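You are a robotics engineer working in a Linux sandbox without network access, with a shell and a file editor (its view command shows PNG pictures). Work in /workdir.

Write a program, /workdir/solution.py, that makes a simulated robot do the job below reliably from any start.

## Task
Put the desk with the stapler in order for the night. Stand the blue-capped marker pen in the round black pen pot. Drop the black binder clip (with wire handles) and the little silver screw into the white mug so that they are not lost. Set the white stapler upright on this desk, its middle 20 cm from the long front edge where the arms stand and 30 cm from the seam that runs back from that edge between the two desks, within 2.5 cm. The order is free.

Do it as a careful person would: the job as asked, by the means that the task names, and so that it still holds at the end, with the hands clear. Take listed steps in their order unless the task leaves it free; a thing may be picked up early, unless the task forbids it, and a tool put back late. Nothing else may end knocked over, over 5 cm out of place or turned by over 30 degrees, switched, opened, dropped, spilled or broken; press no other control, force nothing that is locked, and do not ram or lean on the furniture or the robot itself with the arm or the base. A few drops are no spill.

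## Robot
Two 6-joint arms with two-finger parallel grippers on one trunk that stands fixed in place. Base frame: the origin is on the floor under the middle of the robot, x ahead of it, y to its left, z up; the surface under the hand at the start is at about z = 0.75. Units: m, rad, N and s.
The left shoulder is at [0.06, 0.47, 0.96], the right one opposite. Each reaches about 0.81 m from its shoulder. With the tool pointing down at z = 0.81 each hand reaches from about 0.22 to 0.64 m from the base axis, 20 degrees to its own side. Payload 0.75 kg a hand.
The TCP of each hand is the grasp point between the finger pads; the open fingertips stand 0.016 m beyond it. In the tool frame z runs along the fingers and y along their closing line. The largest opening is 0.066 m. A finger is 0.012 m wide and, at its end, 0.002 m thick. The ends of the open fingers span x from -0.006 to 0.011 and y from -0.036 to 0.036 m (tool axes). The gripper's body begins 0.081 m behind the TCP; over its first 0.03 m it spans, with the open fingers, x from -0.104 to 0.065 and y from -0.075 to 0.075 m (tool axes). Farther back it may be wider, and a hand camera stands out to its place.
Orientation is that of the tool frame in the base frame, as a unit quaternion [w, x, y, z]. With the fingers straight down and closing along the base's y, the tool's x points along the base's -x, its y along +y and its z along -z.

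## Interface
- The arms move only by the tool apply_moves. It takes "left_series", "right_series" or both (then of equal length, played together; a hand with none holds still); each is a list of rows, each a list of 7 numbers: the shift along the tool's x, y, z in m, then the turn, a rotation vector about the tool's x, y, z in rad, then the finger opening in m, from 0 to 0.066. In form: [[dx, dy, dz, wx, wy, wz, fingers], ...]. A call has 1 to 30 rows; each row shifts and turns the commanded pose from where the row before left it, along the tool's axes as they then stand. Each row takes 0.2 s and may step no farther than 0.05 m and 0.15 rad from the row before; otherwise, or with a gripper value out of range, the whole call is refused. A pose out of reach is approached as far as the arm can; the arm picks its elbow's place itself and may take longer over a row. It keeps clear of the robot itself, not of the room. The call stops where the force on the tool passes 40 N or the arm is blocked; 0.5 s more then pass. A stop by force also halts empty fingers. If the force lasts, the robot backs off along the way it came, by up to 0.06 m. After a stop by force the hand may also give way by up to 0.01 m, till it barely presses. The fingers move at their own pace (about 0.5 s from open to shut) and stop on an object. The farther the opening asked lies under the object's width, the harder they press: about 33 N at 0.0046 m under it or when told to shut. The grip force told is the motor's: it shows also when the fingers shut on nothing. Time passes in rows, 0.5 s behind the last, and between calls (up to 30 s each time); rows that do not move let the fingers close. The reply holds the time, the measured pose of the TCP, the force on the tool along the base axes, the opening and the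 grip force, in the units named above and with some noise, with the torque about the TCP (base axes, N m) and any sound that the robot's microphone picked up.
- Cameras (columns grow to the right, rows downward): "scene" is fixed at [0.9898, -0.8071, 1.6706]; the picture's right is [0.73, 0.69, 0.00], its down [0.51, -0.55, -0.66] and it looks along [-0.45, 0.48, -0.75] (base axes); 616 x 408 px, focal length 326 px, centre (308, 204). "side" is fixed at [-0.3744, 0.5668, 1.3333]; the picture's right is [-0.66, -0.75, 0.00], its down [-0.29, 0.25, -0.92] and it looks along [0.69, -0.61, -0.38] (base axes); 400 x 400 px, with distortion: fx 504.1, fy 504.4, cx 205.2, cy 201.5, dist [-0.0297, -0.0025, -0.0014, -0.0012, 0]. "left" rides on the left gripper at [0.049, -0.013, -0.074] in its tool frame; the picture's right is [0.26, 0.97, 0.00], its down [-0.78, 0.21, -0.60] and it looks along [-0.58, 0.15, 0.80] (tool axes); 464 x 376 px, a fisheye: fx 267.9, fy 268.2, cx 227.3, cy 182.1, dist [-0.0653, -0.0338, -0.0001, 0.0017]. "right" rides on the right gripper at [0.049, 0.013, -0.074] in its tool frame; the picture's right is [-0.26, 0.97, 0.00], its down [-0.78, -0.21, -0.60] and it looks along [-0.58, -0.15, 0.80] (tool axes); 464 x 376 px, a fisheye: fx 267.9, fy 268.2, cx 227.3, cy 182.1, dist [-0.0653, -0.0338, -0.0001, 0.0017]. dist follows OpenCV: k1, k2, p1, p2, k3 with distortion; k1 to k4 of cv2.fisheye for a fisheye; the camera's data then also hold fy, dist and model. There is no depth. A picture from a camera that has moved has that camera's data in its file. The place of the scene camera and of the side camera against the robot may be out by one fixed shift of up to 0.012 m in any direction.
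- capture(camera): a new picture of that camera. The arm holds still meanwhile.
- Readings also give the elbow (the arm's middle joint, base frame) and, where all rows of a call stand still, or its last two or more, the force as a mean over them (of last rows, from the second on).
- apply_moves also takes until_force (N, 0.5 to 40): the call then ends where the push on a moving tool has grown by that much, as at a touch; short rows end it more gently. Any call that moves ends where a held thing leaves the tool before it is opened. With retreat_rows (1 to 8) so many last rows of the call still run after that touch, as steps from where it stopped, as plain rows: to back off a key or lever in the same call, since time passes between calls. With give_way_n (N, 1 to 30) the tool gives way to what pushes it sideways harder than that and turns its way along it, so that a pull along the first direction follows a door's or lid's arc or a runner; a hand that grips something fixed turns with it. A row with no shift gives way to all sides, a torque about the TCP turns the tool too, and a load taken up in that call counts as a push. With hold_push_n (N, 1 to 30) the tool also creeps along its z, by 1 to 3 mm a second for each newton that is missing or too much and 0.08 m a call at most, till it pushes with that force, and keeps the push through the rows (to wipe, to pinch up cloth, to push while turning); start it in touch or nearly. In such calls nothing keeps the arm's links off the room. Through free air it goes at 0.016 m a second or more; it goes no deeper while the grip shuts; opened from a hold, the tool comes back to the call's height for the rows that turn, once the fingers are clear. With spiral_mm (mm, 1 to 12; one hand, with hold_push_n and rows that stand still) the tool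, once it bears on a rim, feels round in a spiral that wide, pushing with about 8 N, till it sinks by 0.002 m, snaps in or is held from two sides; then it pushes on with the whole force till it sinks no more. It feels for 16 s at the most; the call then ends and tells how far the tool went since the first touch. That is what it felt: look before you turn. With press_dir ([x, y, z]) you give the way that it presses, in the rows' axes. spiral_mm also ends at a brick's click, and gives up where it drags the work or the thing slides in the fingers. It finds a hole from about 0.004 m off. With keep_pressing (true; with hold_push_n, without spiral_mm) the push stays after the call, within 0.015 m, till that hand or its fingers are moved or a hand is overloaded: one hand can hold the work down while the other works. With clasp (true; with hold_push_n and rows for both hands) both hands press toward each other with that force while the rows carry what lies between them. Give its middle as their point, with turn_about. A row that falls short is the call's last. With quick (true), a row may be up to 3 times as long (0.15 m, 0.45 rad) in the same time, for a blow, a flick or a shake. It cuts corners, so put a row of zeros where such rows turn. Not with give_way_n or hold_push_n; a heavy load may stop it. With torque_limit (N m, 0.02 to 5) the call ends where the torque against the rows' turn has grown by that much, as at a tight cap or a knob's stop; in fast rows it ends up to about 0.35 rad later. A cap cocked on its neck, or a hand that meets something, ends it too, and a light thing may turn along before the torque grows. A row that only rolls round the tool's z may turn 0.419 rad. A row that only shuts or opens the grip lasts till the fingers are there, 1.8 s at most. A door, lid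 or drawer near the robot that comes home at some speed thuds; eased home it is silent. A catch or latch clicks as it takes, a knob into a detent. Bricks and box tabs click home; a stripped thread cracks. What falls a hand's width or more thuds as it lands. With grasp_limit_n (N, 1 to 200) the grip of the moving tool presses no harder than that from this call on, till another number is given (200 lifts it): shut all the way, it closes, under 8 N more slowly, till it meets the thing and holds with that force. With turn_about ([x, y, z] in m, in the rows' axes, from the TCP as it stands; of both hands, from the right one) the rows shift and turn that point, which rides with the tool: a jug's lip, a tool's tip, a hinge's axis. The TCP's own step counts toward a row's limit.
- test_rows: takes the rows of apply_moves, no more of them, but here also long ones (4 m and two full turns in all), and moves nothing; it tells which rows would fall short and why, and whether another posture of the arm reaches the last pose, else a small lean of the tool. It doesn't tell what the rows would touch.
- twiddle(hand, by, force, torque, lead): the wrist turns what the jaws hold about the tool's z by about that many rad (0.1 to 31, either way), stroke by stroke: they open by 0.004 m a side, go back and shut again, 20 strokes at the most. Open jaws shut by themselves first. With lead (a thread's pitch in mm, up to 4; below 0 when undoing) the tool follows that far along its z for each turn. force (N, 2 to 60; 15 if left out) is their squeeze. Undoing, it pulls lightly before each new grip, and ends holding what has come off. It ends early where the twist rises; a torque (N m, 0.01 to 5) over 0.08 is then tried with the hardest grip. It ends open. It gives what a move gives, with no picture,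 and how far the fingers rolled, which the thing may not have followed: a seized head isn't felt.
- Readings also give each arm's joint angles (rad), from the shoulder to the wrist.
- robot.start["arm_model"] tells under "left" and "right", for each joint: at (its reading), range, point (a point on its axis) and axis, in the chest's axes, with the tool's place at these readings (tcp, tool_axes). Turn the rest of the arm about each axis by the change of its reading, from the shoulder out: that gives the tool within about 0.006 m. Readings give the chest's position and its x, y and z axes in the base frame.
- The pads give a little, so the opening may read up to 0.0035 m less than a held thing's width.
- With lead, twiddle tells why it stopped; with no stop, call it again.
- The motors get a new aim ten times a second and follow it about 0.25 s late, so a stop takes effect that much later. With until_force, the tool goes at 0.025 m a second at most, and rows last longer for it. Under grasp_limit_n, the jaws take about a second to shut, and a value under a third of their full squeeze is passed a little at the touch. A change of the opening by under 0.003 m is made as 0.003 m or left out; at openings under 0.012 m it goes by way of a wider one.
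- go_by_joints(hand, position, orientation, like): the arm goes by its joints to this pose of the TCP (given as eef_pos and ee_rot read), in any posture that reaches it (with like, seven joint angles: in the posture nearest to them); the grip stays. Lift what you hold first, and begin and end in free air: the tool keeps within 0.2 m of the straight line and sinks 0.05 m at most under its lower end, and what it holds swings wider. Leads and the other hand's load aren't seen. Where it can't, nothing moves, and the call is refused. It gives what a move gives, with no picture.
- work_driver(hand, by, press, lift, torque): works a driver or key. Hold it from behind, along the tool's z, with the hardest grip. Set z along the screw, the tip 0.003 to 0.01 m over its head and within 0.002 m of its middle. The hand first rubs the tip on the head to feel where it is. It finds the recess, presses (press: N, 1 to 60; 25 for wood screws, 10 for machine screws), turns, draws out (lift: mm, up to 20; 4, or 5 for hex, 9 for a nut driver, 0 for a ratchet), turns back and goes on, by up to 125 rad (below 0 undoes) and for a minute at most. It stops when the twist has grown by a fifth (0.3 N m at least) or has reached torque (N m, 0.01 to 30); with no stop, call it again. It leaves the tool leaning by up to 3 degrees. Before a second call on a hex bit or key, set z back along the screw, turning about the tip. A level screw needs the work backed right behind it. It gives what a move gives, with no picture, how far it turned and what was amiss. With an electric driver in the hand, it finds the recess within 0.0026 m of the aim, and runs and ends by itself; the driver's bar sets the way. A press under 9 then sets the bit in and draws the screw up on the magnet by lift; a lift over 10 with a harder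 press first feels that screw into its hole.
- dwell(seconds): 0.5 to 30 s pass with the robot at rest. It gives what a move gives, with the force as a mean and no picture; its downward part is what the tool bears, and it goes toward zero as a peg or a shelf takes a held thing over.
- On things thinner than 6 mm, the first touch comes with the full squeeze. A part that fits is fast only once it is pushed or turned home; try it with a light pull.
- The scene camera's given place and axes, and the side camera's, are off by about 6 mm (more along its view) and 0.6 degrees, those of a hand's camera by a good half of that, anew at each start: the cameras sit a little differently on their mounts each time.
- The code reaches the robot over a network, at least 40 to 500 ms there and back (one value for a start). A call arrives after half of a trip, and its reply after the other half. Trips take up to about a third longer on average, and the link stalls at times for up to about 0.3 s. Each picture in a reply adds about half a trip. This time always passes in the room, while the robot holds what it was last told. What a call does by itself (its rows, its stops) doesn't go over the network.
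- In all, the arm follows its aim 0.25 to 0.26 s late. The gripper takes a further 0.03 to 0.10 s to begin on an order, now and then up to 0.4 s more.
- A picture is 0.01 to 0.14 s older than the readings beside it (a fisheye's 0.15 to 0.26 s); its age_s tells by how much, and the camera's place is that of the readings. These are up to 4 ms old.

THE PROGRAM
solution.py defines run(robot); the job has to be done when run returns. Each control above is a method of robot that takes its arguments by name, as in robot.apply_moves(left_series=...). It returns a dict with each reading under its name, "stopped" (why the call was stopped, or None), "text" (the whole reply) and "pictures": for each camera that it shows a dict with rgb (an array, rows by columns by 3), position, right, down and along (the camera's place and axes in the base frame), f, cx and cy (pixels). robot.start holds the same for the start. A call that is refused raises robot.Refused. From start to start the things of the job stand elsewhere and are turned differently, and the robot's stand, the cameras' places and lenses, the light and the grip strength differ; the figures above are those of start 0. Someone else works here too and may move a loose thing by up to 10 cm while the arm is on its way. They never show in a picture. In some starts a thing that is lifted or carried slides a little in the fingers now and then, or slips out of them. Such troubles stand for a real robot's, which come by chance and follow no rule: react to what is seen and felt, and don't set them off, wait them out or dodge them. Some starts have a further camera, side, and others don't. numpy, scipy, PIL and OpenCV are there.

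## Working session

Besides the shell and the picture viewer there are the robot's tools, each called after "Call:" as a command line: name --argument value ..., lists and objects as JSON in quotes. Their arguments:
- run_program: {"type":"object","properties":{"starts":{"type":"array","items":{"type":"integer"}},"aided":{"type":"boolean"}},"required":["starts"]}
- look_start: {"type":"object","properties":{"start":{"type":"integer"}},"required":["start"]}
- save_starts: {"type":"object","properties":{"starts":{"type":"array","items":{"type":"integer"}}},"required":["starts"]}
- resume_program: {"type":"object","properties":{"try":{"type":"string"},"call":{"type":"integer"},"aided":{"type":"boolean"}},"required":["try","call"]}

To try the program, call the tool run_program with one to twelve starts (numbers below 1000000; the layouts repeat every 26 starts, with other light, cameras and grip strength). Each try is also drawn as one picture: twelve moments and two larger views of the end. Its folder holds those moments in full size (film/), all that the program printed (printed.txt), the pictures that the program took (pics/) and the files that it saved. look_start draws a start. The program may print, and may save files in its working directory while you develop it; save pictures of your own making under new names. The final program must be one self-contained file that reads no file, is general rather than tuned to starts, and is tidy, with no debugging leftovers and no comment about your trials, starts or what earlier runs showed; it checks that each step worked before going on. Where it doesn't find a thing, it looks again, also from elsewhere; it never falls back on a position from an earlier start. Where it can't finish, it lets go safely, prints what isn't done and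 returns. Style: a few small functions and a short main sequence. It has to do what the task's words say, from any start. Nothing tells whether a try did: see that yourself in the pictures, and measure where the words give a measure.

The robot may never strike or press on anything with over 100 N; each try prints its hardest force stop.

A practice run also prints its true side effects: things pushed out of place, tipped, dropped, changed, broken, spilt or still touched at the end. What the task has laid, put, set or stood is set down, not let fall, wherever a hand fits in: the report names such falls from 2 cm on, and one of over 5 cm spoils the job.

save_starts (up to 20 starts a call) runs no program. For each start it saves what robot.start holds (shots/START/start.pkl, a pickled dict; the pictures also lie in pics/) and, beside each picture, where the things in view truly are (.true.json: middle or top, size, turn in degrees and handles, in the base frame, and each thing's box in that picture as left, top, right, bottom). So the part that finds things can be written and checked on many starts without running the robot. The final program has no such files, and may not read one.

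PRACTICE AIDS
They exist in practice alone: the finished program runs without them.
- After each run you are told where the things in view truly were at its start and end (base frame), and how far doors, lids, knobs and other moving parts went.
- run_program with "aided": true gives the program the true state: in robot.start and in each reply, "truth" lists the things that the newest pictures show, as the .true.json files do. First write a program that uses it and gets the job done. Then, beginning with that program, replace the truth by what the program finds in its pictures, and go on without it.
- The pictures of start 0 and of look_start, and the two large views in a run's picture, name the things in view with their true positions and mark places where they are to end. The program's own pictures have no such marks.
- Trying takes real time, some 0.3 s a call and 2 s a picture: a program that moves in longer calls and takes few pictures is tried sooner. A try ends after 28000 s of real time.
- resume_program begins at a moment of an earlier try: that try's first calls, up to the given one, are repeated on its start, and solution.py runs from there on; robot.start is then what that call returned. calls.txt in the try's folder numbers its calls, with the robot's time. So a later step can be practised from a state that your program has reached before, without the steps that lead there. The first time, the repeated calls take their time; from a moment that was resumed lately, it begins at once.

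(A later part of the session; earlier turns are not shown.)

```bash
cd /workdir && sed -n 780,1140p solution.py
```

```text
                      for along in np.linspace(-length, length, 7) * (1 - 0.7 * min(width / (length + 1e-9), 1))])
    return np.c_[(balls[:, :3] - hold.point) @ hold.rot + PAD, balls[:, 3]]


def cheapest(arm, costs, stops, rots, planned, blocks, opening, load=NO_LOAD):
    """Of several ways, each a row of stops with one orientation, the cheapest that has room; None if none has."""
    joints, room = arm.solve(stops, rots[:, None])
    able = (room.min(1) > 0) & (np.ptp(joints, axis=1).max(1) < 1)
    if not able.any():
        return None
    gap = arm.clearance(joints[able], blocks, opening, load, at_work=True)
    gap = np.minimum(gap, arm.leeway(joints[able], opening)).min(1)
    costs = costs[able] + 0.03 * abs(joints[able, 0] - arm.joints()).sum(1)
    costs += np.interp(gap, [-0.012, -0.001, 0, 0.025], [20, 10, 1.5, 0], left=np.inf)
    costs += np.interp(room[able].min(1), [0, 0.04, 0.25], [5, 0.6, 0])
    best = costs.argmin()
    return Move(costs[best], stops[able][best], rots[able][best], planned) if costs[best] < np.inf else None


def plan_grasp(desk, name, pose, hold):
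    """The stops: at the thing, just above it, and far enough back to see all of it."""
    grip = GRIPS[name]
    skews, rolls = grid(*[np.union1d(a, np.negative(a)) for a in (list(grip.skews), grip.rolls)]).T
    rots = turn("ZYX", pose[2] + np.radians(skews), pose[3:].sum(), np.radians(rolls)) @ hold.rot
    positions = placed(np.array([hold.point]), pose)[0] - rots @ PAD
    positions[:, 2] = np.maximum(positions[:, 2], DESK + 0.001 - tip_height(rots, grip.opening))
    costs = np.array([grip.skews[abs(skew)] for skew in skews]) + 0.15 * abs(rolls)
    costs += (1 - abs(hold.rot[2, 2])) * (5 if name in ROUND else 2.5)
    costs += 1.5 * max(-hold.rot[2, 0] - 0.4 * (name == "pen"), 0)
    above = 0.05 if name == "stapler" else 0.025
    stops = np.stack([positions, positions + above * UP, positions - 0.09 * rots[..., 2]], 1)
    return cheapest(hold.arm, costs, stops, rots, pose, desk.blocks(name), grip.opening)


def plan_release(desk, name, hold, spot=None):
    """Where to let go of the thing: in its container or on its goal, or on a spot (x, y, yaw) of the desk.

    The stops: at that place, just above it, and clear above it."""
    home = GRIPS[name].home if spot is None else None
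    place = desk.at[home] if home else np.r_[desk.goal(), 0] if spot is None else spot
    yaws = np.arange(24) * np.pi / 12 if spot is None else spot[2:3]
    if home == "pot":
        end = np.sign(hold.point[0])
        pitches = -end * np.radians([90, 82, 98, 75, 105])
        anchor, heights = (-end * 0.025, 0, 0.009), (0.05, 0.165, 0.165)
    elif home == "mug":
        pitches = np.radians(np.arange(-45, 46, 15))
        anchor, heights = (0.008 * (name == "clip"), 0, 0), (0.098 if name == "clip" else 0.085, 0.145, 0.145)
    else:
        pitches, anchor, heights = [0], (0, 0, 0), (0, 0.025, 0.09)
    yaws, pitches = grid(yaws, pitches).T
    turned = turn("ZY", yaws, pitches)
    rots = turned @ hold.rot
    stops = (np.r_[place[:2], DESK] + turned @ (hold.point - anchor) - rots @ PAD)[:, None] + np.outer(heights, UP)
    costs = {"pot": 5 * abs(np.cos(pitches)) + 2 * (1 + rots[:, 2, 2] - rots[:, 2, 0].clip(None, 0)),
             "mug": 3 * (1 + rots[:, 2, 2]) + 0.3 * abs(pitches), None: 0 * yaws}[home]
    blocks, load = desk.blocks(name, "mug" if home == "mug" else None), NO_LOAD if home else load_of(name, hold)
    return cheapest(hold.arm, costs, stops, rots, place, blocks, GRIPS[name].widths[1] + 0.012, load)


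def plan_transfer(desk, name, pose, spot=None):
    """The best hold and grasp of a thing at this pose from which the same hand can deliver it."""
    plans, grip = [Plan(np.inf, None, None, spot)], GRIPS[name]
    arms = desk.arms[:1] if spot is None and not grip.home else desk.arms
    points = grip.points[:2] if spot is None else grip.points[-1:]
    for arm, point, flip, tilt in itertools.product(arms, points, (0, np.pi), np.radians(np.arange(-56, 57, 8))):
        hold = Hold(arm, point - 0.006 * UP * leaning(pose), turn("ZY", flip, tilt) @ DOWN)
        in_view = name != "pen" or hold.rot[0, 0] * point[0] >= 0
        grasp = in_view and plan_grasp(desk, name, pose, hold)
        release = grasp and plan_release(desk, name, hold, spot)
        if release:
            failures = sum(old.arm is arm and (old.point == point).all() and np.allclose(old.rot, hold.rot, atol=0.2)
                           for old, place in desk.tried if apart(place, pose) < 0.02)
            plans.append(Plan(grasp.cost + release.cost + failures, hold, grasp, spot))
    return min(plans, key=lambda plan: plan.cost)


def plan_route(desk, name):
    """The plan to deliver a thing, or, where that is easier, to bring it to a free spot first."""
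    pose, others = desk.at[name], desk.blocks(name)
    direct = plan_transfer(desk, name, pose)
    if direct.cost > AWKWARD:
        spots = grid(np.arange(0.34, 0.55, 0.1), np.arange(-0.16, 0.25, 0.08), np.arange(4) * np.pi / 2)
        room = distance(placed(np.zeros((1, 3)), spots)[:, 0], others).clip(None, 0.15)
        for spot in spots[np.argsort(0.1 * abs(spots[:, 1]) - room)[:24]]:
            first = plan_transfer(desk, name, pose, spot)
            if first.cost + 2 < direct.cost and plan_transfer(desk, name, spot).cost < min(direct.cost - 2, 8):
                return first
    if not direct.grasp:
        desk.misses.append((name, pose))
        raise Retry(f"no way to take the {name}")
    return direct


def follow(move, pose):
    """A move's stops and orientation for a thing that has turned out to be at this pose."""
    old, new = (placed(np.eye(4, 3), at) for at in (move.planned, pose))
    spin = (new[:3] - new[3]).T @ (old[:3] - old[3])
    return new[3] + (move.stops - old[3]) @ spin.T, spin @ move.rot


# ---------------------------------------------------------------- handling

def check_held(arm, name):
    low, high = GRIPS[name].widths
    if not low < arm.width() < high:
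        raise Retry(f"the {name} is not in the fingers (opening {arm.width():.3f} m)")


def aim_at(desk, arm, name):
    """Refine a thing's pose from a close picture. The screw's yaw is 0 till it is seen from this close."""
    view, known = arm.look(), desk.at[name]
    if name == "stapler":
        desk.at[name], score = fit_stapler(view, known)
        there = score > 0.2 + 10 * apart(desk.at[name], known)
    else:
        there = desk.locate(name, [view], 0.027)
    if not there:
        raise Retry(f"the {name} is not where it was")
    if name == "screw":
        yaws = known[2] + np.linspace(-0.1, 0.1, 3) if known[2] else np.arange(48) * np.pi / 24
        desk.at[name] = fit_screw(view, desk.at[name], yaws)


def approach(desk, name):
    """Bring an open hand to where it sees the thing as the plan has it."""
    for _ in range(3):
        _, hold, grasp, spot = plan_route(desk, name)
        desk.use(hold.arm)
        desk.tried.append((hold, grasp.planned))
        hold.arm.swing(hold.arm.solve(grasp.stops[2], grasp.rot)[0], desk.blocks())
        hold.arm.grip(GRIPS[name].opening)
        aim_at(desk, hold.arm, name)
        if apart(desk.at[name], grasp.planned) < 0.02 and abs(wrap(desk.at[name][2] - grasp.planned[2])) < 0.25:
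            return hold, grasp, spot
        desk.tried.pop()
    raise Retry(f"the {name} is never where it was seen")


def touch_desk(arm, position, rot):
    """Lower the open fingers onto the desk, which shows the hand's true height."""
    arm.feel(np.r_[position[:2], DESK - tip_height(rot, arm.fingers) - 0.016], rot)
    position, rot = arm.pose()
    height = position[2] + tip_height(rot, arm.fingers) - DESK
    if height > 0.009:
        raise Retry("the fingers came down on something")
    arm.shift[2] -= height


def pick(desk, name):
    """Grasp a thing and lift it a little; how it is held, where it lay, and the spot for a second grasp."""
    hold, grasp, spot = approach(desk, name)
    arm = hold.arm
    stops, rot = follow(grasp, desk.at[name])
    arm.glide(stops[2], rot)
    if arm.feel(stops[1], rot, 0.006):
        raise Retry(f"something is in the way above the {name}")
    aim_at(desk, arm, name)
    stops, rot = follow(grasp, desk.at[name])
    arm.glide(stops[1], rot)
    if not leaning(grasp.planned):
        touch_desk(arm, stops[0], rot)
    arm.glide(stops[0], rot, 0.002 if name == "screw" else 0.004)
    arm.grip(0, grasp_limit_n=GENTLY if name == "screw" else FIRMLY)
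    origin = desk.at[name]
    if arm.width() < SHUT:
        desk.misses.append((name, origin))
    check_held(arm, name)
    arm.load = load_of(name, hold)
    del desk.at[name]
    arm.glide(stops[0] + 0.025 * UP, rot)
    check_held(arm, name)
    return hold, origin, spot


def lower(arm, name, release, beyond):
    """Lower the held thing to a release's first stop, or beyond it till it stands; False if it met something early."""
    arm.glide(release.stops[1], release.rot)
    check_held(arm, name)
    arm.feel(release.stops[0] - beyond * UP, release.rot, 0.004)
    return arm.pose()[0][2] < release.stops[0][2] + 0.024


def let_go(arm, name, release):
    arm.load = NO_LOAD
    arm.grip(arm.width() + (0.012 if name in ("screw", "clip") else 0.02))
    arm.glide(release.stops[2], release.rot, 0.01)
    arm.grip(OPEN)


def set_down(desk, name, hold, spot):
    """Set the held thing on a spot of the desk, or on its goal."""
    release = plan_release(desk, name, hold, spot)
    if not release:
        raise Retry(f"no room to set the {name} down")
    desk.use(hold.arm)
    hold.arm.carry(release.stops[1], release.rot, desk.blocks())
    lower(hold.arm, name, release, 0.02)
    let_go(hold.arm, name, release)
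    along = release.rot @ hold.rot[0]
    desk.at[name] = np.r_[release.planned[:2], np.arctan2(along[1], along[0])]


def watch(desk, arm, home, like, exactly=False):
    """A picture of a container from above, at or near these joint angles. One that has moved is sought first."""
    for from_there in (exactly, False, False):
        desk.use(arm)
        arm.swing(like if from_there else next(desk.lookouts(arm, home, 0.28, 0, like)), desk.blocks())
        view, known = arm.look(), desk.at[home]
        if not desk.locate(home, [view], 0.027):
            desk.inspect(arm, home)
        elif apart(desk.at[home], known) < 0.02:
            return view
    raise Retry(f"the {home} is never where it was seen")


def inside(view, pose, height, radius):
    """A small map of what shows on a disc in a container, against the shade of the desk."""
    points = np.insert(grid(*[np.linspace(-radius, radius, 81)] * 2), 2, height, 1)
    shades = view.read("grey", placed(points, pose * [1, 1, 0])) - np.nanpercentile(view.layers["grey"], 70)
    return np.where(np.hypot(*points.T[:2]) < radius, shades, np.nan).reshape(81, 81)


def look_into(desk, home):
    """A map of what the mug's floor or the pot's mouth shows."""
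    if home not in desk.at:
        desk.search(home)
    view = watch(desk, desk.arms[int(desk.at[home][1] < 0.05)], home, PARK)
    return inside(view, desk.at[home], *{"mug": (0.01, 0.04), "pot": (0.09, 0.036)}[home])


def floor_shows(desk, arm, home):
    """Whether the container's dark floor is still seen beyond the fingers."""
    shades = inside(arm.look(), desk.at[home], 0.01, 0.03)
    return np.sum(shades < -0.9) >= 0.25 * np.isfinite(shades).sum()


def something_new(before, after):
    """How many cells of a container's map are far lighter or darker than before, with the maps best aligned."""
    high = maximum_filter(np.nan_to_num(before, nan=np.inf), 5) + 0.19
    low = minimum_filter(np.nan_to_num(before, nan=-np.inf), 5) - 0.19
    after = after - np.nanmedian(after - before)
    shifted = np.array([np.roll(after, shift, (0, 1)) for shift in grid(*[range(-8, 9, 2)] * 2)])
    return ((shifted > high) | (shifted < low)).sum((1, 2)).min()


def gauge_pen(view, hold):
    """How the pen really sits in the fingers, in which it may slide and tip, from the edges of its blue parts."""
    end, (places, signs) = np.sign(hold.point[0]), np.transpose(BLUE_EDGES)
    arcs = np.where(places * end > 0.065, -0.0085, 0.0085)[:, None, None] * turn("X", np.linspace(-0.5, 0.5, 5))[..., 2]
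    arcs += np.outer(places, [1, 0, 0])[:, None] + 0.009 * UP
    changes = grid(np.arange(-15, 16), [0], np.arange(-6, 10), np.arange(-20, 31)) * [0.001, 0, 0.001, 0.02]
    points, rots = hold.point + changes[:, :3], turn("Y", end * changes[:, 3]) @ hold.rot
    pixels = view.tool_pixels((arcs - points[:, None, None]) @ rots[:, None] + PAD)
    step = 3 * end * view.arm.camera_axes[:2, 0]
    edges = (sample(view.blue, pixels + step) - sample(view.blue, pixels - step)).mean(-1) * signs
    best = np.argmax(np.nansum(edges / (abs(edges) + 0.1), 1) - changes ** 2 @ [1000, 0, 3000, 1])
    tip = min(changes[best, 3], np.arcsin(abs(hold.rot[0, 0])) - END_ON)
    return Hold(hold.arm, points[best], turn("Y", end * tip) @ hold.rot)


def put_in(desk, name, hold):
    """Put the held thing into its container. The screw hides so little of it that it goes straight over the mouth."""
    arm, home = hold.arm, GRIPS[name].home
    release = plan_release(desk, name, hold)
    for checked in (False, True):
        above = arm.solve(release.stops[1], release.rot)[0] if release else arm.joints()
        view = watch(desk, arm, home, above, exactly=release and name == "screw" and not checked)
        check_held(arm, name)
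        release = plan_release(desk, name, gauge_pen(view, hold) if name == "pen" else hold)
        if not release:
            break
        arm.swing(arm.solve(release.stops[1], release.rot)[0], desk.blocks(name))
        if lower(arm, name, release, 0.02 if home == "pot" else 0) and (checked or floor_shows(desk, arm, home)):
            return let_go(arm, name, release)
        arm.glide(release.stops[2], release.rot)
    raise Retry(f"the {name} would not go into the {home}")


def back_off(desk, name, hold, origin):
    """After a trouble: put back what is still held, and lift the open hands clear."""
    for arm in desk.arms:
        with suppress(Retry):
            if hold and len(arm.load):
                check_held(arm, name)
                set_down(desk, name, hold, origin)
        with suppress(Retry):
            position, rot = arm.pose()
            if len(arm.load) and arm.width() > SHUT:
                arm.feel(np.r_[position[:2], DESK], rot, 0.006)
        with suppress(Retry):
            arm.load = NO_LOAD
            position, rot = arm.pose()
            if position[2] < 0.9:
                arm.grip(arm.width() + 0.012)
                arm.reach(position + 0.07 * UP, rot)
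            arm.grip(OPEN)
    desk.at.pop(name, None)


def put_away(desk, name):
    """Bring one thing to its place, with several attempts; True once it is seen there."""
    home, before = GRIPS[name].home, None
    for _ in range(6):
        hold = origin = None
        try:
            if home:
                contents = look_into(desk, home)
                if before is not None and something_new(before, contents) > (25 if name == "screw" else 150):
                    return True
                before = None
            if name not in desk.at:
                desk.search(name)
            if not home:
                desk.inspect(desk.arms[0], name)
                if apart(desk.at[name], desk.goal()) < 0.01:
                    return True
            hold, origin, spot = pick(desk, name)
            if spot is not None or not home:
                set_down(desk, name, hold, spot)
            else:
                before = contents
                put_in(desk, name, hold)
        except Retry as trouble:
            print(trouble)
            back_off(desk, name, hold, origin)
            if isinstance(trouble, Lost):
                break
    return False


def agenda(desk, done):
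    """What is left to do, awkward things last. The stapler stands free, so it is checked after any other thing."""
    def awkward(name):
        seen = name in desk.at and GRIPS[name].home in (*desk.at, None)
        return not seen or plan_transfer(desk, name, desk.at[name]).cost > AWKWARD
    names = sorted((name for name in done if not done[name]), key=awkward)
    return [*names, "stapler"] if names and names[-1] != "stapler" else names


def run(robot):
    desk, done = Desk(robot), dict.fromkeys(GRIPS, False)
    for aside in ASIDES:
        with suppress(Retry):
            desk.explore(aside)
            for _ in range(2):
                for name in agenda(desk, done):
                    done[name] = put_away(desk, name)
            break
    for arm in desk.arms:
        with suppress(Retry):
            desk.park(arm)
    for name in done:
        if not done[name]:
            print(f"Not done: the {name} was not seen in its place.")
```

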